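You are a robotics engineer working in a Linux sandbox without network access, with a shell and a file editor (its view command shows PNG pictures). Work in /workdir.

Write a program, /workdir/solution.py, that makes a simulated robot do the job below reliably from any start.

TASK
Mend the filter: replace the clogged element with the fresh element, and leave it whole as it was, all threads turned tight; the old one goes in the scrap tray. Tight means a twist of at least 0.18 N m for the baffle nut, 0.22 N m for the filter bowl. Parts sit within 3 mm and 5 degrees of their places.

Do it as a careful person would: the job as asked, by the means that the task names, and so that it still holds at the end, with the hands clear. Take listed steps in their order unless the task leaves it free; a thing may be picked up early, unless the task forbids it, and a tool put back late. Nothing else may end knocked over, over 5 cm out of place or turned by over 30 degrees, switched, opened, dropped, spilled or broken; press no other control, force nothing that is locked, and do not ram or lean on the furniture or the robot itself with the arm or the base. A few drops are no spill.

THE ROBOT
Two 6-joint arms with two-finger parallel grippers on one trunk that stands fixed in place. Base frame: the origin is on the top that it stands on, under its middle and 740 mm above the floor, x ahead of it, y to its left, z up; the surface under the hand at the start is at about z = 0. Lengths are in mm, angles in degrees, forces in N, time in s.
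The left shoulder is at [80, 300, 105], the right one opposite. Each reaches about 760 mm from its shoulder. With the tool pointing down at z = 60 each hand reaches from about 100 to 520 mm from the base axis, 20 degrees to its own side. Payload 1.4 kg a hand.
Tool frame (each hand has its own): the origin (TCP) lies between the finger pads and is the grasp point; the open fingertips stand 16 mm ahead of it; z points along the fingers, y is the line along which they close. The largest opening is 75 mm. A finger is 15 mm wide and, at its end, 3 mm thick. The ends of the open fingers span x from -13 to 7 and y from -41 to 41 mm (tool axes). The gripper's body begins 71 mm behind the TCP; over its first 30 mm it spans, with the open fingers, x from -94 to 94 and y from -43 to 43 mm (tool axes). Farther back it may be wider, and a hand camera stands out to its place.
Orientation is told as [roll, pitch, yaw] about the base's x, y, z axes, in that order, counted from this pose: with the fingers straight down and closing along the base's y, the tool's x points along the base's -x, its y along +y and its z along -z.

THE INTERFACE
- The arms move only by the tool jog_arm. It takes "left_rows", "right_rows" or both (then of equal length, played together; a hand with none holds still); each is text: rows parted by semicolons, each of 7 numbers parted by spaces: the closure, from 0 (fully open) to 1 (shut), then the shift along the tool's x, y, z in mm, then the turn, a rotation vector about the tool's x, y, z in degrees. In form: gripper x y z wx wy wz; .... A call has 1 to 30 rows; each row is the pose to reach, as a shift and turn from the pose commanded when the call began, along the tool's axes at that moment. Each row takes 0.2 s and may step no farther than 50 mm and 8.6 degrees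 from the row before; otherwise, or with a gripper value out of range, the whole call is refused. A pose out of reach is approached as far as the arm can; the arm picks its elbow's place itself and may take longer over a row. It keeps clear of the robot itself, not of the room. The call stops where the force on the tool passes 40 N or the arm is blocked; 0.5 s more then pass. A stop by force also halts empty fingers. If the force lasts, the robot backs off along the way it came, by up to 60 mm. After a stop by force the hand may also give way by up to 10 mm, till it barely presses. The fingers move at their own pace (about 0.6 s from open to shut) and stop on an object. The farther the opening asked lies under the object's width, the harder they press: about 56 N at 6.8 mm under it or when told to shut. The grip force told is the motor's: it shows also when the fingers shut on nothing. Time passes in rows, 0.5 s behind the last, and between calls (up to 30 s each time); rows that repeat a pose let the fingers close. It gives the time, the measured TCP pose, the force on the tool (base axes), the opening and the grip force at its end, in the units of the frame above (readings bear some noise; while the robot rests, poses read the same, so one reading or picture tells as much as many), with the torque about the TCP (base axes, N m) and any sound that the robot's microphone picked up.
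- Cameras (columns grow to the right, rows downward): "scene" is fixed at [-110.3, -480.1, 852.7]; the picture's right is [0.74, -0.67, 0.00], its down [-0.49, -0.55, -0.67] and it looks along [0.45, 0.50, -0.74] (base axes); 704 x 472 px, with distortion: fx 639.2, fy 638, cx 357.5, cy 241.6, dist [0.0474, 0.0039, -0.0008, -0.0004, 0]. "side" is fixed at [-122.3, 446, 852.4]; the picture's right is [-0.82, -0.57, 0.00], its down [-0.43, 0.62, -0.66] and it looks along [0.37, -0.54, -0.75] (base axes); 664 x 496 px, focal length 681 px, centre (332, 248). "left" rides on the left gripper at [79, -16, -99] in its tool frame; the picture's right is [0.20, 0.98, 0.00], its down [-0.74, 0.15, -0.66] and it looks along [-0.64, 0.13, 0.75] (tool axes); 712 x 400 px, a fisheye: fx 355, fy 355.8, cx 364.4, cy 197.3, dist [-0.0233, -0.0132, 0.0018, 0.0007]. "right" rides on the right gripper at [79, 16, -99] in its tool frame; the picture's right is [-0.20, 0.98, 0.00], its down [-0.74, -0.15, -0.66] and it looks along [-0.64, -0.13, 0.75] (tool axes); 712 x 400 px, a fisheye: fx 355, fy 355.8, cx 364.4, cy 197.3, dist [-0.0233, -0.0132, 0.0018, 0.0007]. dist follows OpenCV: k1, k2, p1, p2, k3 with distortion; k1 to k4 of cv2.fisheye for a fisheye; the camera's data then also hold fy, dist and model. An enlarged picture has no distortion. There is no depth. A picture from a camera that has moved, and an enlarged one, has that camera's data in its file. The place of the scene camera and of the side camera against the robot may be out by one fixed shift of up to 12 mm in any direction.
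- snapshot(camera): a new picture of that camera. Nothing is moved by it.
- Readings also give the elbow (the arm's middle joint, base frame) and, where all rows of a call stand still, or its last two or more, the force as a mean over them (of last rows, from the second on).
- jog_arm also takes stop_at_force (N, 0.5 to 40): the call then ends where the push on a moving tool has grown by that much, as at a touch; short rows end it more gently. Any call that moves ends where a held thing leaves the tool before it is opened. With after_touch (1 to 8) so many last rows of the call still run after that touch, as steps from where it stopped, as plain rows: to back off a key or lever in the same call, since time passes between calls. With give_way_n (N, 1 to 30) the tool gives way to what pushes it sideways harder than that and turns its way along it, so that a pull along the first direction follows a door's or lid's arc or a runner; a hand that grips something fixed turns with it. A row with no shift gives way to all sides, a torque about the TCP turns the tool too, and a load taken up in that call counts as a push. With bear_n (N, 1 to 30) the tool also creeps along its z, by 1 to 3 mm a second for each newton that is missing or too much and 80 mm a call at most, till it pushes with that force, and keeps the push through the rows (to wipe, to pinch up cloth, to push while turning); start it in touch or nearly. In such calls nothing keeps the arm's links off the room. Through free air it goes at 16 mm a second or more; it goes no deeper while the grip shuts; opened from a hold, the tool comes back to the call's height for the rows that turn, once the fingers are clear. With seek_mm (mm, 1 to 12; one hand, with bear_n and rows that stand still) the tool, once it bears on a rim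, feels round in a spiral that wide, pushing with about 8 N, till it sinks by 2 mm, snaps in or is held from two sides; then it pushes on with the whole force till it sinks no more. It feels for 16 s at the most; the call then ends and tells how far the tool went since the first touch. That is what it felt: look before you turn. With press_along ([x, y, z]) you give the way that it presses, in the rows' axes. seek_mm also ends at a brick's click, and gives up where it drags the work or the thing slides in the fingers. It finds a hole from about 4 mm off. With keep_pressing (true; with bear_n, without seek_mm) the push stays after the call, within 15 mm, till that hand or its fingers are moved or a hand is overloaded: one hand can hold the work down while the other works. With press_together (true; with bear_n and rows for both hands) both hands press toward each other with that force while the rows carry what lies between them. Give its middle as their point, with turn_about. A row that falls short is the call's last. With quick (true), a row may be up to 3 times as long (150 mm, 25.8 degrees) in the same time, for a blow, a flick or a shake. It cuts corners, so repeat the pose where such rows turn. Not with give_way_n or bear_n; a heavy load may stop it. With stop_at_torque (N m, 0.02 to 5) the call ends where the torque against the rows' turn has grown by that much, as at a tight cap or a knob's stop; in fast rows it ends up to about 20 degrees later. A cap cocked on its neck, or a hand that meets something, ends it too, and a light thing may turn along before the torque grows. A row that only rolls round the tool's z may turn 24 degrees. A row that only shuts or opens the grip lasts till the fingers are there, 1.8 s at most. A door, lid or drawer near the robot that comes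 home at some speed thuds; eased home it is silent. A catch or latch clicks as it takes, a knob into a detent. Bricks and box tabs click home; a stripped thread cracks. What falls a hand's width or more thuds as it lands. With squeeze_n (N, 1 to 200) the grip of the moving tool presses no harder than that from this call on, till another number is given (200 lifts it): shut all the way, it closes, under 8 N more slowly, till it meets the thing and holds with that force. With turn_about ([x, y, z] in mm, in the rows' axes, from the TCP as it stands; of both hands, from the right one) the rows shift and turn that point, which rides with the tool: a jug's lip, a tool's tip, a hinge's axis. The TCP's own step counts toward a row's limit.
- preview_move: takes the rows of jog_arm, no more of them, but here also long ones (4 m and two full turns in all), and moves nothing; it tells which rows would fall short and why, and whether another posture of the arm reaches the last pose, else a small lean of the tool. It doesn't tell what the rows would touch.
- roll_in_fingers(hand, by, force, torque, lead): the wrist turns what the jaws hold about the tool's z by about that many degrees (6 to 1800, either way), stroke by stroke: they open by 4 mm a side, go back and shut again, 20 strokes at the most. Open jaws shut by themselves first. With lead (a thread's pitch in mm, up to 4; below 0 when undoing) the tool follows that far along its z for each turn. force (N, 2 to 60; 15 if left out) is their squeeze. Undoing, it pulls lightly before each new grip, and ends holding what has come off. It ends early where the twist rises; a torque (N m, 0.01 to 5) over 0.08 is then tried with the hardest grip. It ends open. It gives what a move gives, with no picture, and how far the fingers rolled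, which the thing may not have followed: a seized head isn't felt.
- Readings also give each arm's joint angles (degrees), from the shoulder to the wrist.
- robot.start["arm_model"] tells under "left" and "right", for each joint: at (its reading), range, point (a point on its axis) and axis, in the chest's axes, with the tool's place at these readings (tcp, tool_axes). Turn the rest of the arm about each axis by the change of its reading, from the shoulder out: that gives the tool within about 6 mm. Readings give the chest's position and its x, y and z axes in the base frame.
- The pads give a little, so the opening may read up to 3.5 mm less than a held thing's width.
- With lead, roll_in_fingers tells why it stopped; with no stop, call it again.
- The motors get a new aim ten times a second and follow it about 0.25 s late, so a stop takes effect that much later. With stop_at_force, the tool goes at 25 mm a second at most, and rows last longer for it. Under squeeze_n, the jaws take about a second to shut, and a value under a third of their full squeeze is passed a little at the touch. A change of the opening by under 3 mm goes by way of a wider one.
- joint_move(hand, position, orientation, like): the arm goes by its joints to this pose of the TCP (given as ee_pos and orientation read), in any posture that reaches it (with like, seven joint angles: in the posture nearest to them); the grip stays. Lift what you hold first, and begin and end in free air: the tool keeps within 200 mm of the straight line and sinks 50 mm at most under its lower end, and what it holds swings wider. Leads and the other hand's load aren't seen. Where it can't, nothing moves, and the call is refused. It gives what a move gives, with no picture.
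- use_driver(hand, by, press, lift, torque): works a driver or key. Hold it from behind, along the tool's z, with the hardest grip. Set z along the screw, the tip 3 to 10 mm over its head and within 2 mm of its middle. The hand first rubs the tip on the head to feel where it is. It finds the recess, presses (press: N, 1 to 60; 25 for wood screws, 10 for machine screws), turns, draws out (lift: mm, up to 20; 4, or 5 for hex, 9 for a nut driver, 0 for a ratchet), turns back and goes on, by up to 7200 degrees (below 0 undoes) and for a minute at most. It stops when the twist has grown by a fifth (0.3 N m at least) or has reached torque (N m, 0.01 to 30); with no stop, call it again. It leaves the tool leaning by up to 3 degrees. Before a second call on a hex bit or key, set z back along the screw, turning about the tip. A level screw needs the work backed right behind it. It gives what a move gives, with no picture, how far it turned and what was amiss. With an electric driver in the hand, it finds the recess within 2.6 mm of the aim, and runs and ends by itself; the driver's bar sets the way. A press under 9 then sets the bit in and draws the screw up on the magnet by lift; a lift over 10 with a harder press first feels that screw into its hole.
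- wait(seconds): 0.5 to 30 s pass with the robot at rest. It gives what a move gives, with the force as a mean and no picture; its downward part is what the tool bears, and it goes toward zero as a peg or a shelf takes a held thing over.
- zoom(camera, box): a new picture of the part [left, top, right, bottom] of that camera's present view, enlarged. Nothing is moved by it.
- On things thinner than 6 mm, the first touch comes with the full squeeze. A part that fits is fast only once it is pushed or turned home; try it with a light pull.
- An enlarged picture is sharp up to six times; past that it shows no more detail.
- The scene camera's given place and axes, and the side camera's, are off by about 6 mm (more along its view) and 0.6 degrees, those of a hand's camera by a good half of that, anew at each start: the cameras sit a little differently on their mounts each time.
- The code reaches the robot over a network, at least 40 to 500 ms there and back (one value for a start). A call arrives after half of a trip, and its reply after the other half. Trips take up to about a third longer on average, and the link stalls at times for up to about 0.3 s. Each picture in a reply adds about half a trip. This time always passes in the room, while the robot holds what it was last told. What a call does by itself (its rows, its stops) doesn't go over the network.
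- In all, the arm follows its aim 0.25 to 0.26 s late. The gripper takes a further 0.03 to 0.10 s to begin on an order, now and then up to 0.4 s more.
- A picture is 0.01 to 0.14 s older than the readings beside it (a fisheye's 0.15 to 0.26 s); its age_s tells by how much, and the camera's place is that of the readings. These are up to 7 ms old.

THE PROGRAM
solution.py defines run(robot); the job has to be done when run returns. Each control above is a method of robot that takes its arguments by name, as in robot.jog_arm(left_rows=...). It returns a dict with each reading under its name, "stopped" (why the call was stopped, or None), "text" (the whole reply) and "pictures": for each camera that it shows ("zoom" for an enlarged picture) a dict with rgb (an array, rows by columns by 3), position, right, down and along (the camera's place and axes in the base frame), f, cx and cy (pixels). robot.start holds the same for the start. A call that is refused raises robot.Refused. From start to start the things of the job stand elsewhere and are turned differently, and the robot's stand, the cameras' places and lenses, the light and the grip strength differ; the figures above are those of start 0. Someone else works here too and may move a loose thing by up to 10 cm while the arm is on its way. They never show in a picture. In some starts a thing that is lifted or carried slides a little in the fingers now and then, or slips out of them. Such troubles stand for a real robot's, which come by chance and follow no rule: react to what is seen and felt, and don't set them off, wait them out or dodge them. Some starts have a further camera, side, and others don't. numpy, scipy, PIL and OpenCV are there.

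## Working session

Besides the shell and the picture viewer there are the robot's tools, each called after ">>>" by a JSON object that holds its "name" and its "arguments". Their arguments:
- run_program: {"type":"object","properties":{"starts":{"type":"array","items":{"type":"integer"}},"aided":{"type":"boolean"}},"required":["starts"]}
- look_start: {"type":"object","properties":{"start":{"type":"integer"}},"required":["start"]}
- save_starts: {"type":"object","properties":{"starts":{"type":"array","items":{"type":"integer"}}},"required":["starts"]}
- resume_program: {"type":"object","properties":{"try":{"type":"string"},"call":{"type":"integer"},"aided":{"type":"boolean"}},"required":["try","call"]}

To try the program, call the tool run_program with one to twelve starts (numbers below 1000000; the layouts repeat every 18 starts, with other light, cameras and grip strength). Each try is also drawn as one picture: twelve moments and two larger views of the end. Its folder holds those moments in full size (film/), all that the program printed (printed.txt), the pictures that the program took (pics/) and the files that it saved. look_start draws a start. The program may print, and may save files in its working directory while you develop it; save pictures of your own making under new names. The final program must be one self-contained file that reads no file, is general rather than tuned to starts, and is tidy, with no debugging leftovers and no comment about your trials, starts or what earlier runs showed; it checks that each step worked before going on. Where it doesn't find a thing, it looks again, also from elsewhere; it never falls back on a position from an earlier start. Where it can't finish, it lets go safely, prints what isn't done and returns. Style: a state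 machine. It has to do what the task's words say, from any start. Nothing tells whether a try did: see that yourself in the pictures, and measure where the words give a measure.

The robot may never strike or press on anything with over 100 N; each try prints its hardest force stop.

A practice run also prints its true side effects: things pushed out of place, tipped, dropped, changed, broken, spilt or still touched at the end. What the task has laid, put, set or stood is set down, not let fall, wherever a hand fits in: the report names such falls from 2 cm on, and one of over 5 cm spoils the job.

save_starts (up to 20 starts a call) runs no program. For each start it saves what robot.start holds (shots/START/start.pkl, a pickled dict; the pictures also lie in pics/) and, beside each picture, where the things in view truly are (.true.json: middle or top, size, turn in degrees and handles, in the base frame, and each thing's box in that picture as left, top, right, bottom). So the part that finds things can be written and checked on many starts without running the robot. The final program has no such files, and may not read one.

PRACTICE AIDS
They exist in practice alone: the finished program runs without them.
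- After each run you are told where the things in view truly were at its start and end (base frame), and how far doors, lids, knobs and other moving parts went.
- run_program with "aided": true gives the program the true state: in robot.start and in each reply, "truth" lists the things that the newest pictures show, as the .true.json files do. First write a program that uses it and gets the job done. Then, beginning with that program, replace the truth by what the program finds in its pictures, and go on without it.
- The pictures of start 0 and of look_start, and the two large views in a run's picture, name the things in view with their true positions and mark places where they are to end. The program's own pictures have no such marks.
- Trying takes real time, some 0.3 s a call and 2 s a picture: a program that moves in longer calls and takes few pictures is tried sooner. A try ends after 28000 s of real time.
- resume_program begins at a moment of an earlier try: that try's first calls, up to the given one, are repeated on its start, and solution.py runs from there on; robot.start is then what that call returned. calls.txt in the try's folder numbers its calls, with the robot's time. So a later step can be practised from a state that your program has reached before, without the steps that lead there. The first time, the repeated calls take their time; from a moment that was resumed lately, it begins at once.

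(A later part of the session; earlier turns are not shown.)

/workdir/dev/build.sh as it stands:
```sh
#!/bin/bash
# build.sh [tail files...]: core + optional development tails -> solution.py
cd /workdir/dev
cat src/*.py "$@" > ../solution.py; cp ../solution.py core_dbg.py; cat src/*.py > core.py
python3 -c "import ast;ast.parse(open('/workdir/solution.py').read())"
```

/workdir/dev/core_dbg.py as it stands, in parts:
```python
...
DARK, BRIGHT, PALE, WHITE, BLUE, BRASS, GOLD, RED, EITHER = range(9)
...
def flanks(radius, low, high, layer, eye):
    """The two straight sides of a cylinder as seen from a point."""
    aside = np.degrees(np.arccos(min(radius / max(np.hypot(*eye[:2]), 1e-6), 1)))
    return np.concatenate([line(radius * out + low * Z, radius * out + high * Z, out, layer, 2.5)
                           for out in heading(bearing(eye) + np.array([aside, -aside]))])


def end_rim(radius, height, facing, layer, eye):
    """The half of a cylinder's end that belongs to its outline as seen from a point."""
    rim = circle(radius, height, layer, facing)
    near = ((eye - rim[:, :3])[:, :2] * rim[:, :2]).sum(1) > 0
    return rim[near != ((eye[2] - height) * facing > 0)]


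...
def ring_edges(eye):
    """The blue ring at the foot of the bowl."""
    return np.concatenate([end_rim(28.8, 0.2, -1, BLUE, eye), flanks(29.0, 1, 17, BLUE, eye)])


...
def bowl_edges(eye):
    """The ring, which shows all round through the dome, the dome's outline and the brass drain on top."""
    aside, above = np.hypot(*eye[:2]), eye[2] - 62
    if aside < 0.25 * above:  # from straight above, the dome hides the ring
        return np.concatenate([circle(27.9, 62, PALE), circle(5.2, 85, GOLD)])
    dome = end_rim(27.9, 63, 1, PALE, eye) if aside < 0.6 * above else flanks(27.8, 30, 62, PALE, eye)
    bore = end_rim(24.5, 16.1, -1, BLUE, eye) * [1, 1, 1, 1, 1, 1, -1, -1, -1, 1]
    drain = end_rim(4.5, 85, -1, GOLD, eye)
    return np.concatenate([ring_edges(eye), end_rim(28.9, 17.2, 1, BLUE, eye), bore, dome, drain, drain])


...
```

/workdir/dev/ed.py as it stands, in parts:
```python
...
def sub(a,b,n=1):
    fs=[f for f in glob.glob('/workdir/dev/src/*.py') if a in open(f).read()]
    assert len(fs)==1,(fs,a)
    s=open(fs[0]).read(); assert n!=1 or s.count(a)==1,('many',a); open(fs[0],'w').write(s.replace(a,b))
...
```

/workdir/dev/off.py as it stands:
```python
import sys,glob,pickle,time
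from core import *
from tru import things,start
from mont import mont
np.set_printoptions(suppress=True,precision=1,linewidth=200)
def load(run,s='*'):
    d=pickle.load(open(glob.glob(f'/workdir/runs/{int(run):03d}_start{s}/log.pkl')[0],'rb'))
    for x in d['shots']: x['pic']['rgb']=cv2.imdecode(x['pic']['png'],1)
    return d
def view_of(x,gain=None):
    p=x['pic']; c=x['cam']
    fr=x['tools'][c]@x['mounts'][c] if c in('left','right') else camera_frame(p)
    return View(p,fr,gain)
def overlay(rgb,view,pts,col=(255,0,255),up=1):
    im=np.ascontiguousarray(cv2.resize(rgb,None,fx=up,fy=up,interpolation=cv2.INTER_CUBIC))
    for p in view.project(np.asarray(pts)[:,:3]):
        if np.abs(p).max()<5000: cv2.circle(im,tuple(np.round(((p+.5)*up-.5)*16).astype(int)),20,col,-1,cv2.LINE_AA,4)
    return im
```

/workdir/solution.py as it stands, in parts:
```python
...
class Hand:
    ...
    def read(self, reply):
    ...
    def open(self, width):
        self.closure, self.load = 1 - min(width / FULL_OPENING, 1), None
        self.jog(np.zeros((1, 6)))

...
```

```bash
cd /workdir/dev; sed -n 301,600p src/06_*.py
```

```text
                return
            patches += enumerate(scene.patches(view, thing)[:3])
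        seen = []
        for _, patch in sorted(patches, key=lambda ranked_patch: ranked_patch[0]):
            if len(seen) < 8 and all(np.linalg.norm(patch - other) > 40 for other in seen):
                seen.append(patch)
                hand = self.hover_over(patch)
                if hand and scene.spot(self.close_view(hand, patch + 20 * Z, 80), thing, GOOD_FIT + 0.05):
                    return
        scene.ruled_out[thing].clear()
        raise Setback(f"the {thing.name} is not to be seen")

    # ------------------------------------------------------------ taking and placing

    def grips(self, part, destination):
        """The ways to take a part up, best first; those that do not serve at its destination count for less."""
        scene, stances = self.scene, []
        if part.fallen:
            return ranked(stance for hand in self.hands for stance in scene.fallen_stances(hand, part))
        foot = part.frame[:3, 3]
        for hand, tilt in product(self.hands, TILTS):
            hold = part.hold(tilt)
            here = scene.stances(hand, part, hold, foot)
            there = here and scene.stances(hand, part, hold, destination)
            reach = np.linalg.norm([foot, destination] - hand.chain.base, axis=1).mean()
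            penalty = 0.09 * abs(tilt) + 0.008 * reach + 3 * self.failures[part, hand, tilt] + (0 if there else 9)
            ceiling = min(there[0].merit, ROOMY) if there else ROOMY
            stances += [stance._replace(merit=min(stance.merit, ceiling) + 0.01 * stance.merit - penalty) for stance in here]
        return ranked(stances)

    def reach_for(self, part, destination):
        """Bring a hand's open fingers over a part; gives the stance."""
        stance = self.approach(self.grips(part, destination), part.lift, part.opening)
        self.last_grip = part, stance.hand, round(tilt_of(stance.hold))
        return stance

    def descend_on(self, hand, part, grasp):
        self.move(hand, hand.between(hand.tool, hand.within_reach(raised(grasp, 0.7 * part.lift)), 10))
        self.move(hand, hand.between(hand.tool, grasp, 5), stop_at_force=GUARD_FORCE)

    def grip(self, hand, part, grasp, squeeze):
        """Shut the fingers on a part that they are round."""
        hand.settle(grasp, 2.5 if part.mounted else 1.5)
        hand.close(squeeze)
        if abs(hand.opening - (part.waist[1] if part.fallen else part.width)) > 3.5:
            raise Setback(f"the grip on the {part.name} is {hand.opening:.0f} mm wide")
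        across = hand.tool[:3, 1]
        hand.take(part, pose(across * (across @ (hand.tool - part.frame)[:3, 3])) @ part.frame)

    def grip_mounted(self, part, destination):
        """Grip a part that is on the filter; gives the stance."""
        self.scene.mount(part)
        stance = self.reach_for(part, destination)
        hand, grasp = stance.hand, stance.frame @ stance.hold
        if not self.take_bearings(hand):
            raise Setback(f"the {hand.side} hand does not see the filter")
        self.descend_on(hand, part, grasp)
        self.take_bearings(hand)
        self.grip(hand, part, grasp, part.squeeze)
        return stance

    def pick_up(self, part, destination):
        """Take a part from the table, unless it is found not to be where it was."""
        stance, before = self.reach_for(part, destination), part.frame
        hand = stance.hand
        if self.look_at(hand, part):
            part.frame = part.frame @ np.linalg.inv(before) @ stance.frame
            grasp = part.frame @ stance.hold
            way = round_about(hand, grasp, part.lift, 2)
            if hand.passes(way) == len(way):
                self.descend_on(hand, part, grasp)
                self.grip(hand, part, grasp, part.squeeze)
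                self.lift(hand, 40)
                self.scene.gauge(hand)

    def fetch(self, part, destination):
        """Get a part into a hand, with a hold that serves at its destination; gives the hand."""
        for _ in range(12):
            hand = self.scene.holder(part)
            if part.mounted:
                self.lift_off(self.grip_mounted(part, destination).hand)
            elif not hand:
                try:
                    self.pick_up(part, destination)
                except NoWay:
                    if not self.make_room(part):
                        self.scene.ruled_out[part].append(part.middle * [1, 1, 0])
                        self.lose(part)
                        raise
            elif abs(excess_tilt(hand.hold)) > 8 or not self.scene.stances(hand, part, hand.hold, destination):
                self.park(hand)
            else:
                return hand
        raise Setback(f"no hand can carry the {part.name} to its place")

    def lift_off(self, hand):
        """Lift a loose part clear of the filter."""
        part = hand.load
        part.mounted = False
        for _ in range(3):
            if part.frame[2, 3] > part.clear - 3:
                return
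            self.lift(hand, part.clear - part.frame[2, 3] + 1)
            self.scene.gauge(hand)

    def lower(self, hand, frame):
        """Bring the load down until it rests at about a pose; gives how much higher it rests."""
        part = hand.load
        near = raised(frame, 4) @ hand.hold
        self.move(hand, hand.between(hand.tool, near, 8), stop_at_force=GUARD_FORCE)
        hand.settle(near, 1.0)
        self.check(hand, hand.jog(np.zeros((10, 6)), **hand.bear(4)))
        return part.frame[2, 3] - frame[2, 3]

    def let_go(self, hand):
        """Open the fingers and draw them up clear of what they held."""
        part = hand.load
        hand.open(part.opening if part else FULL_OPENING)
        if part and part.mounted:
            self.scene.mount(part)
        self.lift(hand, part.lift if part else 45)

    def set_down(self, hand, frame):
        part = hand.load
        self.scene.gauge(hand)
        if self.lower(hand, frame) > 9:
            self.lift(hand, 40)
            raise Obstacle(f"something lies under the {part.name}")
        self.let_go(hand)
        part.frame = upright(frame[:3, 3] * [1, 1, 0])
        self.look_at(hand, part)

    def park(self, hand):
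        """Set the load down as nearly upright as the fingers can lean; it rights itself when let go."""
        leaning = pose(axes=rotation(excess_tilt(hand.hold) * Y))
        leaning = raised(leaning, -apply(leaning, hand.load.skin())[:, 2].min())
        stances = self.scene.parking(hand, leaning @ hand.hold)
        self.set_down(hand, self.approach(stances, 35).frame @ leaning)

    def make_room(self, part):
        """Move a near neighbour away from a part that no hand can get at; tells whether there was one."""
        gaps = {other: np.linalg.norm(other.middle - part.middle) for other in self.scene.loose_parts()
                if other is not part and (other, part) not in self.made_room}
        other = min(gaps, key=gaps.get, default=None)
        if other is None or gaps[other] > 200:
            return False
        self.pick_up(other, other.frame[:3, 3] * [1, 1, 0])
        if hand := self.scene.holder(other):
            self.made_room.add((other, part))
            self.park(hand)
        return True

    def scrap(self, part):
        """Put a part in the scrap tray, unless a close look shows that it is there."""
        scene = self.scene
        for _ in range(5):
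            if scene.in_tray(part):
                hand = self.hover_over(part.middle)
                if hand and self.look_at(hand, scene.tray) and self.look_at(hand, part) and scene.in_tray(part):
                    return
            else:
                hand = self.fetch(part, scene.tray_floor())
                stance = self.approach(scene.stances(hand, part, hand.hold, scene.tray_floor()), 60)
                if self.look_at(hand, scene.tray):
                    self.set_down(hand, upright(scene.tray_floor(), yaw_of(stance.frame)))
        raise Setback(f"the {part.name} is not in the scrap tray")

    def put_on(self, part):
        """Bring a part down over the stem until it rests on its seat or on its thread; gives the hand."""
        scene, seat = self.scene, self.scene.on_axis(part.seat)
        hand = self.fetch(part, seat)
        home = self.approach(scene.stances(hand, part, hand.hold, seat), part.clear - part.seat).frame
        if not self.take_bearings(hand):
            self.park(hand)
            raise Setback(f"the {hand.side} hand does not see the filter")
        scene.gauge(hand)
        hand.settle(hand.within_reach(raised(home, part.clear - part.seat) @ hand.hold), 1.5)
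        part.backed_off = part.thread.whole if part.thread else 0.0
        if self.lower(hand, raised(home, part.level - part.seat)) > (7 if part.thread else 11):
            self.lift_off(hand)
            raise Setback(f"the {part.name} does not go down on the filter")
        part.mounted = True
        return hand

    # ------------------------------------------------------------ threads

    def turn(self, hand, yaw, step=7.9, **options):
        """Turn the gripped part along its thread until the tool has a yaw; gives why it stopped, or None."""
        part, start = hand.load, hand.yaw
        turns = np.linspace(0, yaw - start, int(np.ceil(abs(yaw - start) / step)) + 1)[1:]
        rises = np.outer(turns / 360 * part.thread.pitch, Z)
        tools = displacement(np.c_[rises, np.outer(turns, Z)], self.scene.on_axis(0)) @ hand.tool
        stopped = hand.follow(tools, quick=step > 8, **options)
        part.backed_off += hand.yaw - start
        self.check(hand, None)
        return stopped

    def regrip(self, hand, hold, yaw, squeeze, look):
        """Let go of a part on the filter, swing round it and grip it again."""
        part = hand.load
        hand.open(part.opening)
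        self.scene.mount(part)
        grasps = upright(part.frame[:3, 3], np.linspace(hand.yaw, yaw, int(abs(yaw - hand.yaw) / 22) + 2)[1:]) @ hold
        self.check(hand, hand.follow(grasps, hold=2, quick=True))
        if look:
            self.take_bearings(hand)
        self.grip(hand, part, grasps[-1], squeeze)

    def comes_up(self, hand):
        """Pull lightly at the gripped part; tells whether it follows."""
        before = hand.tool[2, 3]
        self.check(hand, hand.go(raised(hand.tool, 12), 5, hold=2))
        if hand.tool[2, 3] - before > 3.5:
            return True
        self.check(hand, hand.go(raised(hand.tool, -12), 10))
        return False

    def set_aside(self, part):
        hand = self.unscrew(part) if part.mounted else self.scene.holder(part)
        if hand:
            self.park(hand)

    def unscrew(self, part):
        """Turn a part back stroke by stroke until it comes off; gives the hand."""
        _, hand, _, hold = self.grip_mounted(part, self.scene.on_axis(part.seat))
        low, high, _ = self.scene.stroke(hand, part, hold)
        blocked = False
        for count in range(int(2 * part.thread.whole / (high - low))):
            nearly_off = part.backed_off > 0.9 * part.thread.whole
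            if (nearly_off or blocked) and self.comes_up(hand):
                self.lift_off(hand)
                return hand
            if count:
                self.regrip(hand, hold, low, part.squeeze, count % 6 == 0)
            if count or nearly_off:
                blocked = self.turn(hand, high, 15, stop_at_torque=0.25)
            else:
                self.check(hand, self.turn(hand, high))
        raise Setback(f"the {part.name} does not come off")

    def screw_on(self, part):
        """Set a part on its thread, run it down stroke by stroke and tighten it."""
        scene, whole = self.scene, part.thread.whole
        hand = self.grip_mounted(part, scene.on_axis(part.seat)).hand if part.mounted else self.put_on(part)
        hold = part.hold(tilt_of(hand.hold))
        low, high, _ = scene.stroke(hand, part, hold)
        if part.backed_off > whole - 90:
            if hand.yaw < low + 40:
                self.regrip(hand, hold, high, part.squeeze, False)
            self.check(hand, self.turn(hand, low, **hand.bear(4)))
            if self.comes_up(hand):
                self.lift_off(hand)
                raise Setback(f"the thread of the {part.name} has not caught")
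        frictions = [0.0]
        for count in range(int(2 * whole / (high - low))):
            self.regrip(hand, hold, high, part.squeeze, count % 6 == 0)
            near = part.backed_off < high - low + 120
            if not self.turn(hand, low, 7.9 if near else 15, stop_at_torque=0.1 if near else 0.2):
                frictions.append(hand.twist)
            elif self.tighten(hand, hold, min((low + high) / 2 + 40, high), np.median(frictions)):
                jammed = part.backed_off > whole / 3
                self.let_go(hand)
                if jammed:
                    self.unscrew(part)
                    raise Setback(f"the {part.name} has jammed short of its seat")
                return
        raise Setback(f"the {part.name} does not come tight")

    def tighten(self, hand, hold, yaw, friction):
        """Turn a seated part on in small steps; tells whether the twist has risen to what is wanted."""
        part = hand.load
        self.regrip(hand, hold, yaw, FIRM_SQUEEZE, False)
        twists = []
        for _ in range(24):
            self.check(hand, self.turn(hand, hand.yaw - 3.5, hold=3))
            twists.append(hand.twist - max(friction, 0.0))
            if np.mean(twists[-2:]) > max(part.thread.torque, np.mean(twists[:2]) + 0.12):
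                return True
        return False


def run(robot):
    Job(robot).run()
```

```bash
cd /workdir/dev; cat ed.py; cat mock.py | head -150; cat trace.py; cat lay.py
```

```text
import glob
def sub(a,b,n=1):
    fs=[f for f in glob.glob('/workdir/dev/src/*.py') if a in open(f).read()]
    assert len(fs)==1,(fs,a)
    s=open(fs[0]).read(); assert n!=1 or s.count(a)==1,('many',a); open(fs[0],'w').write(s.replace(a,b))
def cut(a,z,b):
    "replace from a up to (not including) z"
    fs=[f for f in glob.glob('/workdir/dev/src/*.py') if a in open(f).read()]
    assert len(fs)==1,(fs,a)
    s=open(fs[0]).read(); assert s.count(a)==1,('many',a); i=s.index(a); j=s.index(z,i+1) if z else len(s); open(fs[0],'w').write(s[:i]+b+s[j:])
import sys,time
from off import *
import core
class Ref(Exception): pass
class Mock:
    Refused=Ref
    def __init__(s,n):
        s.start=start(n); s.r={k:v for k,v in s.start.items() if k not in('pictures','arm_model')}; s.r['stopped']=None; s.t=0; s.n=0; s.worst=[]
    def preview_move(s,**kw):
        side='left' if 'left_rows' in kw else 'right'; h=[h for h in s.job.hands if h.side==side][0]; s.pv=getattr(s,'pv',0)+1
        rows=np.array([[float(v) for v in r.split()] for r in kw[side+'_rows'].split(';')]); assert len(rows)<=30
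        B=h.reading@pose(rows[:,1:4],rotation(rows[:,4:])); JO=h.chain.forward(h.chain.inverse(B)[0])[1]; m=-1 if side=='left' else 1
        def seg(p,a,b):
            d=b-a; t=np.clip(((p-a)*d).sum(-1)/(d*d).sum(-1),0,1); return np.linalg.norm(p-a-t[...,None]*d,axis=-1)
        P=apply(B,[[-11,34,-11],[-11,-34,-11],[-8,46,-64],[-8,-46,-64],[83,18*m,-139]])
        g=np.minimum.reduce([seg(P,JO[:,None,1],JO[:,None,2])+17]+[seg(P,o.chain.base,o.chain.base+Z*(38 if o is h else 200)) for o in s.job.hands]).min(1)-87
        return dict(text='ok' if g.min()>0 else 'fall short: row %d'%((g<=0).argmax()+1)+(' no clear posture' if g[-1]<0 else ''))
    def jog_arm(s,**kw):
        side='left' if 'left_rows' in kw else 'right'; h=[h for h in s.job.hands if h.side==side][0]
        rows=np.array([[float(v) for v in r.split()] for r in kw[side+'_rows'].split(';')]); assert len(rows)<=30
        P=np.concatenate([np.eye(4)[None],pose(rows[:,1:4],rotation(rows[:,4:]))]); d=difference(P[1:],P[:-1])
        k=3 if kw.get('quick') else 1
        if np.linalg.norm(d[:,:3],axis=1).max()>50*k or np.linalg.norm(d[:,3:],axis=1).max()>8.6*k: raise Ref('row too long %s'%np.linalg.norm(d[:,3:],axis=1).round(1))
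        T=h.reading@P[-1]; s.t+=0.2*len(rows)+0.9; s.n+=1; r=s.r; r['stopped']=None
        q,ok=h.chain.inverse(h.reading@P[1:])
        if not ok.all() or (q<h.chain.limits[:,0]).any() or (q>h.chain.limits[:,1]).any(): print('   LIMIT',side,s.state,q.min(0).round(),q.max(0).round())
        if 'bear_n' in kw and not rows[:,1:].any(): T=raised(T,-4)
        if 'stop_at_torque' in kw and h.load.backed_off<100: r['stopped']='torque'
        r[side+'_moment']=[0,0,r[side+'_moment'][2]+0.1 if len(rows)==4 else 0]
        r[side+'_ee_pos']=T[:3,3]; r[side+'_orientation']=Rotation.from_matrix(T[:3,:3]@FINGERS_DOWN).as_euler('xyz',degrees=True)
        if rows[0,0]>0.99:
            if r[side+'_gripper_width']!=getattr(h,'w',None):
                tcp=h.tool[:3,3]; p=min([p for p in s.job.scene.parts if p.frame is not None],key=lambda p:np.linalg.norm(p.frame[:3,3]+p.grip*Z-tcp)); h.w=r[side+'_gripper_width']=p.width
        else: r[side+'_gripper_width']=75*(1-rows[0,0])
        return dict(r)
def go(n,seed=0,verbose=False):
    m=Mock(n); J=m.job=Job(m); S=J.scene; T=things(n); rng=np.random.default_rng(seed)
    g=lambda k,yaw=0:upright([*T[k]['centre'][:2],0],yaw)
    S.leaflet.frame=g('leaflet',T['leaflet']['yaw']+90); notes=[]
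    def look_round(h):
        J.use(h)
        for l in h.lookouts[::-1]+h.lookouts: J.travel(h,l,40)
        S.filter.frame=g('filter bowl'); S.tray.frame=g('scrap tray'); S.fresh.frame=g('fresh element')
        for p in S.assembly()[1:]: S.mount(p)
        if seed: h.errors[:9]=rng.normal(size=9)*[*[1.7]*6,5,5,3]; h.locate()
        return []
    J.look_round=look_round; J.take_bearings=lambda *a:True; J.look_at=lambda *a:True; J.sits_on_filter=lambda *a:True; S.gauge=lambda h:True
    J.comes_up=lambda h: m.state.startswith('REM') and h.load.backed_off>=360*6/h.load.thread.pitch
    for k,f in list(J.states.items()):
        def w(k=k,f=f): m.state=k.name; return f()
        J.states[k]=w
    cg=J.reach_for
    def choose(p,*a):
        st=cg(p,*a); h=st.hand; notes.append('%s:%s%.0f/%.0f m%.0f'%(p.name.split()[p.name[0] in'fb' and p.name[1]!='r'][:3],h.side[0],tilt_of(st.hold),wrapped(bearing(st.frame[:3,0])-h.azimuth(st.frame[:3,3])),st.merit)); return st
    J.reach_for=choose; rt=S.route
    def route(h,*a):
        t=rt(h,*a)
        if t is not None: c=S.clearance(h,t,h.opening); m.worst.append((round(c.min()),m.state,h.side[0]))
        return t
    S.route=route; sd=J.set_down
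    def set_down(h,f): notes.append('@%.0f,%.0f'%tuple(f[:2,3])); sd(h,f)
    J.set_down=set_down
    t=time.time(); J.run(); print(n,' | '.join(notes),'calls',m.n,'pv',m.pv,'t %.0f'%m.t,'cpu %.0f'%(time.time()-t),sorted(m.worst)[:3],'park',[p.frame[:2,3].round() for p in()])
if __name__=='__main__':
    for n in eval(sys.argv[1]): go(n,int(sys.argv[2]) if len(sys.argv)>2 else 0)


# ---- development only
import pickle, time, traceback
np.set_printoptions(suppress=True, precision=1, linewidth=220)
def say(*a):
    with open('log.txt','a') as f: print(*a,file=f)
_print=print
class Spy:
    """records pictures and the truth"""
    def __init__(s,robot):
        s.robot=robot; s.start=robot.start; s.Refused=robot.Refused; s.last=robot.start; s.shots=[]; s.n=0; s.truth={}; s.note(robot.start); s.job=None; s.prof={}; s.t0=time.time(); s.stack=[]
    def note(s,r):
        for t in r.get('truth',[]):
            if 'centre' in t: s.truth[t['name']]=t
    def __getattr__(s,name):
        def call(**kw):
            t=time.time(); r=getattr(s.robot,name)(**kw); s.n+=1; s.note(r); k=(name,any(h.load is not None for h in s.job.hands),s.stack[0][:5] if s.stack else ''); s.prof[k]=s.prof.get(k,0)+np.array([1,time.time()-t,r.get('clock',s.last['clock'])-s.last['clock']])
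            if 'right_ee_pos' in r: s.last=r
            if name in('snapshot','zoom'):
                p=dict(r['pictures']['zoom' if name=='zoom' else kw['camera']]); p['png']=cv2.imencode('.png',p.pop('rgb'))[1]; J=s.job
                s.shots.append(dict(n=s.n,cam=kw['camera'],pic=p,stack=list(s.stack),truth=dict(s.truth),hands={h.side:dict(tool=h.tool,mount=h.mount,errors=h.errors.copy(),spread=h.spread.copy(),reading=h.reading,opening=h.opening,hold=h.hold,load=h.load and h.load.name) for h in J.hands},frames={t.name:t.frame for t in J.scene.things}))
            elif name=='preview_move':
                if 'fall short' in r['text']: say('     pv',s.n,r['text'].split('(')[1][:150])
            elif r.get('stopped'): say('     !',s.n,r['stopped'][:110])
            extra=[l for l in r.get('text','').split('\n') if 'sound' in l or 'hear' in l or ('out of reach' in l and name=='jog_arm')]
            if extra: say('     sound',s.n,[l[-110:] for l in extra])
            return r
        return call
    def save(s): pickle.dump(dict(shots=s.shots),open('log.pkl','wb'))
def run(robot):
    spy=Spy(robot); J=spy.job=Job(spy); S=J.scene; t0=time.process_time()
    def rel(name):
        t=spy.truth.get(name); F=spy.F
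        return None if t is None or F is None else '%s t%s'%(np.array(t['centre'],float)-F,t.get('tilt'))
    spy.F=np.array([*spy.truth['filter bowl']['centre'][:2],0.]) if 'filter bowl' in spy.truth else None
    def mine(t):
        return None if t.frame is None or S.filter.frame is None else '%s t%.0f'%(apply(t.frame,[getattr(t,'height',0)/2*Z])[0]-S.on_axis(0),slant(t.frame))
    def hs(h):
        p=h.tool[:3,3]-(S.on_axis(0) if S.filter.frame is not None else 0)
        return '%s%s y%.0f l%.0f w%.1f F%s Mz%.2f'%(h.side[0].upper(),p,wrapped(yaw_of(h.tool)),180-slant(h.tool),h.opening,np.array(spy.last[h.side+'_ft_force']).round().astype(int),h.twist)
    def brief(v):
        if isinstance(v,Thing): return v.name.split()[v.name[:2] in('fi','ba','sc') and ' ' in v.name]
        if isinstance(v,(bool,np.bool_,str)): return str(v)[:30]
        if isinstance(v,(int,float)): return '%.1f'%v
        if isinstance(v,Fit): return 'q%.2f n%d'%(v.quality,v.count)
        return ''
    fits=[]; fe=fit_edges
    def fit(*a,**k):
        f=fe(*a,**k); fits.append(f); return f
    globals()['fit_edges']=fit
    def wrap(o,name):
        f=getattr(o,name)
        def g(*a,**k):
            spy.stack.append(name); h=next((x for x in a if isinstance(x,Hand)),o if isinstance(o,Hand) else None); th=next((x for x in a if isinstance(x,Thing)),h and h.load); before=h and h.tool; hold=h and h.hold; del fits[:]; out='!'
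            try:
                out=f(*a,**k); return out
            finally:
                spy.stack.pop(); line=[spy.n,'%.0fs'%spy.last['clock'],name,brief(th),brief(out)]
                if name=='approach' and out!='!': line+=[out.hand.side,'tilt %.0f aside %.0f merit %.0f rank %d'%(tilt_of(out.hold),wrapped(bearing(out.frame[:3,0])-out.hand.azimuth(out.frame[:3,3])),out.merit,[x is out for x in a[0]].index(True))]
                if name=='find_fingers': line+=[h.mount[:3,3]]
                elif h: line+=[hs(h)]
                if name=='correct': line+=['d',difference(h.tool,before)]
                if name in('gauge','grip') and h.load: line+=['hold',h.hold[:3,3],'%.0f %.0f'%tuple(np.degrees(h.hold[:2,2]))]
                if name in('correct','gauge','look_at','spot') and fits: line+=[brief(fits[-1])]
                if name in('gauge','look_at','spot') and th: line+=['me',mine(th),'true',rel(th.name)]
                if name=='turn' and th: line+=['b%.0f g%.0f'%(th.backed_off,spy.last[h.side+'_gripper_force'])]
                say(*line)
        setattr(o,name,g)
    for n in 'approach look_at find grip lift lower turn comes_up tighten let_go'.split(): wrap(J,n)
    for n in 'correct gauge spot'.split(): wrap(S,n)
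    for h in J.hands: wrap(h,'find_fingers')
    mv=J.move
    def move(h,tools,**k):
        try: mv(h,tools,**k)
        finally:
            d=difference(h.tool,tools[-1])
            if np.abs(d[:3]).max()>7 or np.abs(d[3:]).max()>4: say('     miss',spy.n,spy.stack[-1],d,[k for k in spy.last if k[:4] not in('left','righ','ches') and k not in('clock','text','stopped','truth','pictures')])
    J.move=move
    for k,f in list(J.states.items()):
        def w(k=k,f=f):
            say('==',k.name,spy.n,'cpu %.0f'%(time.process_time()-t0)); spy.stack=[k.name]
            try: return f()
            except (Setback,spy.Refused) as e: say('SETBACK',spy.n,e); raise
        J.states[k]=w
    try: J.run()
    except Exception: say(traceback.format_exc()); _print('CRASH')
    finally: say('END',spy.n,spy.last['clock'],time.ctime(spy.t0),time.ctime()); spy.save()

# ---- practice only: lay parts gently on their side, then forget where they are
PLAN={(205,34):'bowl nut',(366,-116):'fresh clogged',(168,-110):'nut fresh',(163,-80):'clogged bowl',(355,11):'fresh nut',(224,-187):'bowl fresh'}
_fetch=Job.fetch
def fetch(J,part,destination):
    if not hasattr(J,'todo'):
        c=next(t for t in J.robot.start['truth'] if t['name']=='fresh element' and 'centre' in t)['centre'] if any(t['name']=='fresh element' for t in J.robot.start['truth']) else J.robot.truth['fresh element']['centre']
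        J.todo=next((v.split() for k,v in PLAN.items() if np.hypot(c[0]-k[0],c[1]-k[1])<4),[])
    key=next((k for k in J.todo if k in part.name),None)
    if key:
        J.todo.remove(key); S=J.scene; want=-35 if key=='nut' else -15
        if part.mounted: J.park(_fetch(J,part,S.on_axis(50)))
        g=J.grips; J.grips=lambda p,d:sorted(g(p,d),key=lambda s:abs(tilt_of(s.hold)-want))
        try:
            while not S.holder(part): J.pick_up(part,part.frame[:3,3]*[1,1,0])
        finally: del J.grips
        h=S.holder(part); lean=pose(axes=rotation((tilt_of(h.hold)-45)*Y)); lean=raised(lean,-apply(lean,part.skin())[:,2].min())
        J.lower(h,J.approach(S.parking(h,lean@h.hold),35).frame@lean); J.let_go(h); J.lose(part); say('LAID',J.robot.n,part.name,slant(lean))
        raise Setback('laid on its side for practice')
    return _fetch(J,part,destination)
Job.fetch=fetch
```

```bash
cd /workdir/dev; python3 - <<'E'
from ed import *
sub('''    dome = end_rim(27.9, 63, 1, PALE, eye) if aside < 0.6 * above else flanks(27.8, 30, 62, PALE, eye)
''','')
sub('''    return np.concatenate([ring_edges(eye), end_rim(28.9, 17.2, 1, BLUE, eye), bore, dome, drain, drain])''',
'''    dome = flanks(27.8, 30, 62, PALE, eye)
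    return np.concatenate([ring_edges(eye), end_rim(28.9, 17.2, 1, BLUE, eye), bore, dome, drain, drain])''')
E
./build.sh; export OMP_NUM_THREADS=1; (python3 mock.py 'list(range(0,9))' > m0.txt 2>&1 &) ; python3 mock.py 'list(range(9,18))' > m1.txt 2>&1; sleep 20; cat m0.txt m1.txt | cut -c1-420
```

```text
The filter is mended.
0 bow:r0/-88 m12 | @280,-240 | nut:r0/-88 m11 | @130,-90 | clo:l14/0 m9 | @290,160 | fre:r7/40 m10 | nut:r0/0 m11 | bow:r0/0 m12 calls 261 pv 57 t 639 cpu 28 [(14, 'FIT_BOWL', 'r'), (14, 'FIT_FRESH', 'r'), (14, 'FIT_NUT', 'r')] park []
The filter is mended.
1 bow:r0/-88 m12 | @130,-90 | nut:r0/-88 m12 | @280,-300 | clo:r14/0 m8 | @290,110 | fre:r7/0 m11 | nut:r0/0 m12 | bow:r0/0 m12 calls 258 pv 57 t 643 cpu 27 [(14, 'FIT_BOWL', 'r'), (14, 'FIT_FRESH', 'r'), (14, 'FIT_NUT', 'r')] park []
The filter is mended.
2 bow:r0/-88 m12 | @235,-195 | nut:r0/-88 m12 | @355,-360 | clo:l7/0 m10 | @190,210 | fre:r35/40 m9 | nut:r0/0 m11 | bow:r0/0 m12 calls 266 pv 66 t 664 cpu 37 [(-24, 'SURVEY', 'l'), (14, 'FIT_BOWL', 'r'), (14, 'FIT_FRESH', 'r')] park []
The filter is mended.
3 bow:l14/-88 m10 | @130,90 | nut:r7/-88 m11 | @325,-255 | clo:l7/0 m10 | @290,210 | fre:r7/-10 m11 | nut:r7/0 m10 | bow:l14/10 m10 calls 264 pv 59 t 643 cpu 33 [(14, 'FIT_BOWL', 'l'), (14, 'FIT_FRESH', 'r'), (14, 'FIT_NUT', 'r')] park []
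The filter is mended.
4 bow:r0/-88 m12 | @100,-90 | nut:r0/-88 m12 | @265,-360 | clo:r7/0 m9 | @240,110 | fre:r0/-80 m11 | nut:r0/0 m12 | bow:r0/-30 m12 calls 258 pv 59 t 648 cpu 31 [(14, 'FIT_BOWL', 'r'), (14, 'FIT_FRESH', 'r'), (14, 'FIT_NUT', 'r')] park []
The filter is mended.
5 bow:l14/-88 m10 | @130,90 | nut:r7/-88 m11 | @310,-195 | clo:l7/0 m10 | @290,210 | fre:r7/0 m11 | nut:r7/0 m10 | bow:l14/-10 m10 calls 264 pv 58 t 645 cpu 28 [(14, 'FIT_BOWL', 'l'), (14, 'FIT_FRESH', 'r'), (14, 'FIT_NUT', 'r')] park []
The filter is mended.
6 bow:l14/-88 m10 | @130,90 | nut:r7/-88 m11 | @235,-195 | clo:l7/0 m10 | @290,210 | fre:r7/-10 m11 | nut:r7/0 m11 | bow:l14/10 m10 calls 264 pv 58 t 641 cpu 28 [(14, 'FIT_BOWL', 'l'), (14, 'FIT_FRESH', 'r'), (14, 'FIT_NUT', 'r')] park []
The filter is mended.
7 bow:r0/-88 m12 | @130,-90 | nut:r0/-88 m12 | @280,-300 | clo:r14/0 m8 | @290,110 | fre:r7/10 m11 | nut:r0/0 m12 | bow:r0/0 m12 calls 259 pv 57 t 644 cpu 29 [(14, 'FIT_BOWL', 'r'), (14, 'FIT_FRESH', 'r'), (14, 'FIT_NUT', 'r')] park []
The filter is mended.
8 bow:l14/-88 m10 | @130,90 | nut:r7/-88 m11 | @355,-210 | clo:l7/0 m10 | @290,210 | fre:r7/0 m11 | nut:r7/0 m10 | bow:l14/10 m10 calls 264 pv 58 t 641 cpu 27 [(13, 'FIT_NUT', 'r'), (14, 'FIT_BOWL', 'l'), (14, 'FIT_FRESH', 'r')] park []
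The filter is mended.
9 bow:l14/-88 m10 | @130,90 | nut:r7/-88 m11 | @340,-270 | clo:l7/0 m10 | @290,210 | fre:r7/0 m11 | nut:r7/0 m10 | bow:l14/10 m10 calls 264 pv 59 t 645 cpu 28 [(14, 'FIT_BOWL', 'l'), (14, 'FIT_FRESH', 'r'), (14, 'FIT_NUT', 'r')] park []
The filter is mended.
10 bow:r0/-88 m11 | @340,-270 | nut:r0/-88 m11 | @115,15 | clo:l7/0 m10 | @240,210 | fre:r7/0 m11 | nut:r0/-10 m11 | bow:r0/-50 m12 calls 264 pv 61 t 652 cpu 35 [(13, 'FIT_NUT', 'r'), (14, 'FIT_BOWL', 'r'), (14, 'FIT_FRESH', 'r')] park []
The filter is mended.
11 bow:r0/-88 m12 | @295,-225 | nut:r0/-88 m12 | @250,-360 | clo:l7/0 m10 | @190,160 | fre:r-15/-30 m7 | nut:r0/0 m12 | bow:r0/-10 m12 calls 266 pv 74 t 662 cpu 30 [(14, 'FIT_BOWL', 'r'), (14, 'FIT_FRESH', 'r'), (14, 'FIT_FRESH', 'r')] park []
The filter is mended.
12 bow:l0/-88 m12 | @100,90 | nut:l0/-88 m12 | @415,225 | clo:l0/0 m11 | @240,260 | fre:r7/0 m11 | nut:l0/0 m11 | bow:l0/60 m12 calls 263 pv 62 t 654 cpu 38 [(14, 'FIT_BOWL', 'l'), (14, 'FIT_FRESH', 'r'), (14, 'FIT_NUT', 'l')] park []
The filter is mended.
13 bow:r0/-88 m12 | @280,-300 | nut:r0/-88 m12 | @415,-135 | clo:r14/0 m8 | @290,110 | fre:r7/0 m11 | nut:r0/0 m11 | bow:r0/0 m12 calls 260 pv 57 t 645 cpu 28 [(14, 'FIT_BOWL', 'r'), (14, 'FIT_FRESH', 'r'), (14, 'FIT_NUT', 'r')] park []
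The filter is mended.
14 bow:r0/-88 m12 | @130,-90 | nut:r0/-88 m11 | @280,-240 | clo:l14/0 m9 | @290,160 | fre:r7/-20 m10 | nut:r0/0 m11 | bow:r0/0 m12 calls 259 pv 57 t 635 cpu 28 [(14, 'FIT_BOWL', 'r'), (14, 'FIT_FRESH', 'r'), (14, 'FIT_NUT', 'r')] park []
The filter is mended.
15 bow:r0/-88 m12 | @115,0 | nut:r0/-88 m12 | @310,-315 | clo:l7/0 m9 | @240,160 | fre:r7/-10 m12 | nut:r0/0 m11 | bow:r0/-30 m11 calls 261 pv 60 t 646 cpu 30 [(14, 'FIT_BOWL', 'r'), (14, 'FIT_FRESH', 'r'), (14, 'FIT_NUT', 'r')] park []
The filter is mended.
16 bow:r0/-88 m12 | @130,-90 | nut:r0/-88 m12 | @280,-300 | clo:r14/0 m8 | @290,110 | fre:r7/10 m11 | nut:r0/0 m12 | bow:r0/0 m12 calls 259 pv 57 t 645 cpu 29 [(14, 'FIT_BOWL', 'r'), (14, 'FIT_FRESH', 'r'), (14, 'FIT_NUT', 'r')] park []
The filter is mended.
17 bow:r0/-88 m12 | @355,-240 | nut:r0/-88 m11 | @130,-90 | clo:l14/0 m9 | @290,160 | fre:r-25/-30 m6 | nut:r0/0 m11 | bow:r0/0 m12 calls 261 pv 66 t 643 cpu 27 [(14, 'FIT_BOWL', 'r'), (14, 'FIT_FRESH', 'r'), (14, 'FIT_NUT', 'r')] park []
```

```bash
cd /workdir/dev; rm -rf src_035; cp -r src src_035; ./build.sh trace.py lay.py; python3 -c "import ast;ast.parse(open('/workdir/solution.py').read())"; wc -l /workdir/solution.py
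```

```text
1926 /workdir/solution.py
```

>>> {"name": "run_program", "arguments": {"starts": [69,53,89,36,37,43,50,51,52,56,57,58], "aided": true}}

```text
start 69: the program ran to its end; ended at 968 s after 510 calls; force stops 0; side effects: none; picture: runs/036_start69/film.png
truly, at the start (base frame, mm): fresh element middle [224.0, -187.0, 20.0], turned -71.0 degrees; baffle nut middle [230.0, -60.0, 99.0], turned -90.0 degrees; filter bowl middle [230.0, -60.0, 99.0], turned -90.0 degrees; clogged element middle [230.0, -60.0, 70.0], turned -90.0 degrees; scrap tray top [240.0, 160.0, 4.0], turned -90.0 degrees; leaflet middle [490.0, -196.0, 133.0], turned -96.0 degrees; scrap tray middle [240.0, 160.0, 13.0], turned -90.0 degrees
truly, at the end (base frame, mm): fresh element middle [229.0, -60.0, 70.0], turned 69.0 degrees; baffle nut middle [230.0, -60.0, 99.0], turned -10.0 degrees; filter bowl middle [230.0, -60.0, 99.0], turned 6.0 degrees; clogged element middle [238.0, 163.0, 24.0], turned -65.0 degrees; scrap tray top [240.0, 160.0, 4.0], turned -90.0 degrees; scrap tray middle [240.0, 160.0, 13.0], turned -90.0 degrees; leaflet middle [490.0, -196.0, 133.0], turned -96.0 degrees
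Setback in 'put the fresh element in': laid on its side for practice
Setback in 'screw the filter bowl on tight': laid on its side for practice
The filter is mended.

start 53: the program ran to its end; ended at 1048 s after 544 calls; force stops 0; side effects: none; picture: runs/036_start53/film.png
truly, at the start (base frame, mm): fresh element middle [137.0, -254.0, 20.0], turned -75.0 degrees; baffle nut middle [280.0, -60.0, 99.0], turned -90.0 degrees; filter bowl middle [280.0, -60.0, 99.0], turned -90.0 degrees; clogged element middle [280.0, -60.0, 70.0], turned -90.0 degrees; scrap tray top [290.0, 160.0, 4.0], turned -90.0 degrees; scrap tray middle [290.0, 160.0, 13.0], turned -90.0 degrees; leaflet middle [606.0, -99.0, 133.0], turned -96.0 degrees
truly, at the end (base frame, mm): fresh element middle [279.0, -60.0, 70.0], turned -111.0 degrees; baffle nut middle [280.0, -60.0, 99.0], turned 117.0 degrees; filter bowl middle [280.0, -60.0, 99.0], turned 45.0 degrees; clogged element middle [294.0, 159.0, 24.0], turned -57.0 degrees; scrap tray top [290.0, 160.0, 4.0], turned -90.0 degrees; scrap tray middle [290.0, 160.0, 13.0], turned -90.0 degrees
Setback in 'take the baffle nut off': the baffle nut has slipped out of the fingers
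Setback in 'screw the baffle nut on tight': the baffle nut is not to be seen
The filter is mended.

start 89: the program ran to its end; ended at 843 s after 490 calls; force stops 0; side effects: none; picture: runs/036_start89/film.png
truly, at the start (base frame, mm): fresh element middle [137.0, -254.0, 20.0], turned -75.0 degrees; baffle nut middle [280.0, -60.0, 99.0], turned -90.0 degrees; filter bowl middle [280.0, -60.0, 99.0], turned -90.0 degrees; clogged element middle [280.0, -60.0, 70.0], turned -90.0 degrees; scrap tray top [290.0, 160.0, 4.0], turned -90.0 degrees; scrap tray middle [290.0, 160.0, 13.0], turned -90.0 degrees; leaflet middle [606.0, -99.0, 133.0], turned -96.0 degrees
truly, at the end (base frame, mm): fresh element middle [279.0, -60.0, 70.0], turned -105.0 degrees; baffle nut middle [280.0, -60.0, 99.0], turned -2.0 degrees; filter bowl middle [280.0, -60.0, 99.0], turned 31.0 degrees; clogged element middle [293.0, 158.0, 24.0], turned -44.0 degrees; scrap tray top [290.0, 160.0, 4.0], turned -90.0 degrees; scrap tray middle [290.0, 160.0, 13.0], turned -90.0 degrees
The filter is mended.

start 36: the program ran to its end; ended at 2704 s after 1178 calls; force stops 0; side effects: none; picture: runs/036_start36/film.png
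truly, at the start (base frame, mm): fresh element middle [205.0, 34.0, 20.0], turned 14.0 degrees; baffle nut middle [280.0, -60.0, 99.0], turned -90.0 degrees; filter bowl middle [280.0, -60.0, 99.0], turned -90.0 degrees; clogged element middle [280.0, -60.0, 70.0], turned -90.0 degrees; scrap tray top [290.0, 160.0, 4.0], turned -90.0 degrees; leaflet middle [521.0, -170.0, 133.0], turned -87.0 degrees; scrap tray middle [290.0, 160.0, 13.0], turned -90.0 degrees
truly, at the end (base frame, mm): fresh element middle [280.0, -61.0, 70.0], turned -56.0 degrees; baffle nut middle [280.0, -60.0, 99.0], turned 133.0 degrees; filter bowl middle [280.0, -60.0, 99.0], turned 10.0 degrees; clogged element middle [291.0, 159.0, 24.0], turned -75.0 degrees; scrap tray top [290.0, 160.0, 4.0], turned -90.0 degrees; scrap tray middle [290.0, 160.0, 13.0], turned -90.0 degrees; leaflet middle [521.0, -170.0, 133.0], turned -87.0 degrees
Setback in 'screw the baffle nut on tight': laid on its side for practice
Setback in 'screw the filter bowl on tight': laid on its side for practice
Setback in 'screw the filter bowl on tight': no hand can carry the filter bowl to its place
Setback in 'screw the filter bowl on tight': no hand can carry the filter bowl to its place
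Setback in 'screw the filter bowl on tight': no hand can carry the filter bowl to its place
Setback in 'screw the filter bowl on tight': no hand can carry the filter bowl to its place
Setback in 'screw the filter bowl on tight': no hand can carry the filter bowl to its place
Setback in 'screw the filter bowl on tight': no hand can carry the filter bowl to its place
The filter is mended.

start 37: the program ran to its end; ended at 808 s after 418 calls; force stops 0; side effects: none; picture: runs/036_start37/film.png
truly, at the start (base frame, mm): fresh element middle [399.0, -196.0, 20.0], turned -103.0 degrees; baffle nut middle [280.0, -110.0, 99.0], turned -90.0 degrees; filter bowl middle [280.0, -110.0, 99.0], turned -90.0 degrees; clogged element middle [280.0, -110.0, 70.0], turned -90.0 degrees; scrap tray top [290.0, 110.0, 4.0], turned -90.0 degrees; scrap tray middle [290.0, 110.0, 13.0], turned -90.0 degrees; leaflet middle [621.0, -136.0, 133.0], turned -86.0 degrees
truly, at the end (base frame, mm): fresh element middle [279.0, -110.0, 70.0], turned -78.0 degrees; baffle nut middle [280.0, -110.0, 99.0], turned -9.0 degrees; filter bowl middle [280.0, -110.0, 99.0], turned 52.0 degrees; clogged element middle [288.0, 107.0, 24.0], turned -70.0 degrees; scrap tray top [290.0, 110.0, 4.0], turned -90.0 degrees; scrap tray middle [290.0, 110.0, 13.0], turned -90.0 degrees
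The filter is mended.

start 43: the program ran to its end; ended at 857 s after 416 calls; force stops 0; side effects: none; picture: runs/036_start43/film.png
truly, at the start (base frame, mm): fresh element middle [398.0, -97.0, 20.0], turned -66.0 degrees; baffle nut middle [280.0, -110.0, 99.0], turned -90.0 degrees; filter bowl middle [280.0, -110.0, 99.0], turned -90.0 degrees; clogged element middle [280.0, -110.0, 70.0], turned -90.0 degrees; scrap tray top [290.0, 110.0, 4.0], turned -90.0 degrees; leaflet middle [554.0, -220.0, 133.0], turned -91.0 degrees; scrap tray middle [290.0, 110.0, 13.0], turned -90.0 degrees
truly, at the end (base frame, mm): fresh element middle [281.0, -110.0, 70.0], turned -66.0 degrees; baffle nut middle [280.0, -110.0, 99.0], turned -2.0 degrees; filter bowl middle [280.0, -110.0, 99.0], turned 51.0 degrees; clogged element middle [291.0, 114.0, 24.0], turned -73.0 degrees; scrap tray top [290.0, 110.0, 4.0], turned -90.0 degrees; scrap tray middle [290.0, 110.0, 13.0], turned -90.0 degrees; leaflet middle [554.0, -220.0, 133.0], turned -91.0 degrees
The filter is mended.

start 50: the program ran to its end; ended at 1106 s after 515 calls; force stops 0; side effects: none; picture: runs/036_start50/film.png
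truly, at the start (base frame, mm): fresh element middle [355.0, 11.0, 20.0], turned -61.0 degrees; baffle nut middle [280.0, -60.0, 99.0], turned -90.0 degrees; filter bowl middle [280.0, -60.0, 99.0], turned -90.0 degrees; clogged element middle [280.0, -60.0, 70.0], turned -90.0 degrees; scrap tray top [290.0, 160.0, 4.0], turned -90.0 degrees; scrap tray middle [290.0, 160.0, 13.0], turned -90.0 degrees; leaflet middle [536.0, -121.0, 133.0], turned -90.0 degrees
truly, at the end (base frame, mm): fresh element middle [280.0, -59.0, 70.0], turned 123.0 degrees; baffle nut middle [280.0, -60.0, 99.0], turned 45.0 degrees; filter bowl middle [280.0, -60.0, 99.0], turned 38.0 degrees; clogged element middle [291.0, 162.0, 24.0], turned -69.0 degrees; scrap tray top [290.0, 160.0, 4.0], turned -90.0 degrees; scrap tray middle [290.0, 160.0, 13.0], turned -90.0 degrees
Setback in 'put the fresh element in': laid on its side for practice
Setback in 'screw the baffle nut on tight': laid on its side for practice
The filter is mended.

start 51: the program ran to its end; ended at 971 s after 503 calls; force stops 0; side effects: none; picture: runs/036_start51/film.png
truly, at the start (base frame, mm): fresh element middle [224.0, -187.0, 20.0], turned -71.0 degrees; baffle nut middle [230.0, -60.0, 99.0], turned -90.0 degrees; filter bowl middle [230.0, -60.0, 99.0], turned -90.0 degrees; clogged element middle [230.0, -60.0, 70.0], turned -90.0 degrees; scrap tray top [240.0, 160.0, 4.0], turned -90.0 degrees; leaflet middle [490.0, -196.0, 133.0], turned -96.0 degrees; scrap tray middle [240.0, 160.0, 13.0], turned -90.0 degrees
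truly, at the end (base frame, mm): fresh element middle [230.0, -60.0, 70.0], turned 46.0 degrees; baffle nut middle [230.0, -60.0, 99.0], turned 4.0 degrees; filter bowl middle [230.0, -60.0, 99.0], turned 16.0 degrees; clogged element middle [244.0, 159.0, 24.0], turned -65.0 degrees; scrap tray top [240.0, 160.0, 4.0], turned -90.0 degrees; scrap tray middle [240.0, 160.0, 13.0], turned -90.0 degrees; leaflet middle [490.0, -196.0, 133.0], turned -96.0 degrees
Setback in 'put the fresh element in': laid on its side for practice
Setback in 'screw the filter bowl on tight': laid on its side for practice
The filter is mended.

start 52: the program ran to its end; ended at 851 s after 426 calls; force stops 0; side effects: none; picture: runs/036_start52/film.png
truly, at the start (base frame, mm): fresh element middle [397.0, -87.0, 20.0], turned -129.0 degrees; baffle nut middle [280.0, -110.0, 99.0], turned -90.0 degrees; filter bowl middle [280.0, -110.0, 99.0], turned -90.0 degrees; clogged element middle [280.0, -110.0, 70.0], turned -90.0 degrees; scrap tray top [290.0, 110.0, 4.0], turned -90.0 degrees; scrap tray middle [290.0, 110.0, 13.0], turned -90.0 degrees; leaflet middle [591.0, -10.0, 133.0], turned -107.0 degrees
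truly, at the end (base frame, mm): fresh element middle [280.0, -109.0, 70.0], turned -121.0 degrees; baffle nut middle [280.0, -110.0, 99.0], turned -8.0 degrees; filter bowl middle [280.0, -110.0, 99.0], turned 49.0 degrees; clogged element middle [288.0, 116.0, 24.0], turned -12.0 degrees; scrap tray top [290.0, 110.0, 4.0], turned -90.0 degrees; scrap tray middle [290.0, 110.0, 13.0], turned -90.0 degrees
The filter is mended.

start 56: the program ran to its end; ended at 836 s after 426 calls; force stops 0; side effects: none; picture: runs/036_start56/film.png
truly, at the start (base frame, mm): fresh element middle [59.0, -68.0, 20.0], turned 98.0 degrees; baffle nut middle [180.0, -10.0, 99.0], turned -90.0 degrees; filter bowl middle [180.0, -10.0, 99.0], turned -90.0 degrees; clogged element middle [180.0, -10.0, 70.0], turned -90.0 degrees; scrap tray top [190.0, 210.0, 4.0], turned -90.0 degrees; scrap tray middle [190.0, 210.0, 13.0], turned -90.0 degrees; leaflet middle [391.0, 44.0, 133.0], turned -85.0 degrees
truly, at the end (base frame, mm): fresh element middle [181.0, -10.0, 70.0], turned 35.0 degrees; baffle nut middle [180.0, -10.0, 99.0], turned 17.0 degrees; filter bowl middle [180.0, -10.0, 99.0], turned 2.0 degrees; clogged element middle [195.0, 210.0, 24.0], turned -37.0 degrees; scrap tray top [190.0, 210.0, 4.0], turned -90.0 degrees; scrap tray middle [190.0, 210.0, 13.0], turned -90.0 degrees; leaflet middle [389.0, 45.0, 133.0], turned -85.0 degrees
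The filter is mended.

start 57: the program ran to its end; ended at 790 s after 443 calls; force stops 0; side effects: none; picture: runs/036_start57/film.png
truly, at the start (base frame, mm): fresh element middle [197.0, -160.0, 20.0], turned -177.0 degrees; baffle nut middle [280.0, -10.0, 99.0], turned -90.0 degrees; filter bowl middle [280.0, -10.0, 99.0], turned -90.0 degrees; clogged element middle [280.0, -10.0, 70.0], turned -90.0 degrees; scrap tray top [290.0, 210.0, 4.0], turned -90.0 degrees; scrap tray middle [290.0, 210.0, 13.0], turned -90.0 degrees; leaflet middle [478.0, 9.0, 133.0], turned -91.0 degrees
truly, at the end (base frame, mm): fresh element middle [279.0, -10.0, 70.0], turned -147.0 degrees; baffle nut middle [280.0, -10.0, 99.0], turned -15.0 degrees; filter bowl middle [280.0, -10.0, 99.0], turned 27.0 degrees; clogged element middle [295.0, 210.0, 24.0], turned -57.0 degrees; scrap tray top [290.0, 210.0, 4.0], turned -90.0 degrees; scrap tray middle [290.0, 210.0, 13.0], turned -90.0 degrees
The filter is mended.

start 58: the program ran to its end; ended at 775 s after 435 calls; force stops 0; side effects: none; picture: runs/036_start58/film.png
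truly, at the start (base frame, mm): fresh element middle [274.0, -221.0, 20.0], turned 144.0 degrees; baffle nut middle [230.0, -110.0, 99.0], turned -90.0 degrees; filter bowl middle [230.0, -110.0, 99.0], turned -90.0 degrees; clogged element middle [230.0, -110.0, 70.0], turned -90.0 degrees; scrap tray top [240.0, 110.0, 4.0], turned -90.0 degrees; leaflet middle [510.0, -205.0, 133.0], turned -104.0 degrees; scrap tray middle [240.0, 110.0, 13.0], turned -90.0 degrees
truly, at the end (base frame, mm): fresh element middle [229.0, -110.0, 70.0], turned -148.0 degrees; baffle nut middle [230.0, -110.0, 99.0], turned -1.0 degrees; filter bowl middle [230.0, -110.0, 99.0], turned 53.0 degrees; clogged element middle [240.0, 111.0, 24.0], turned -71.0 degrees; scrap tray top [240.0, 110.0, 4.0], turned -90.0 degrees; scrap tray middle [240.0, 110.0, 13.0], turned -90.0 degrees; leaflet middle [510.0, -205.0, 133.0], turned -104.0 degrees
The filter is mended.
```

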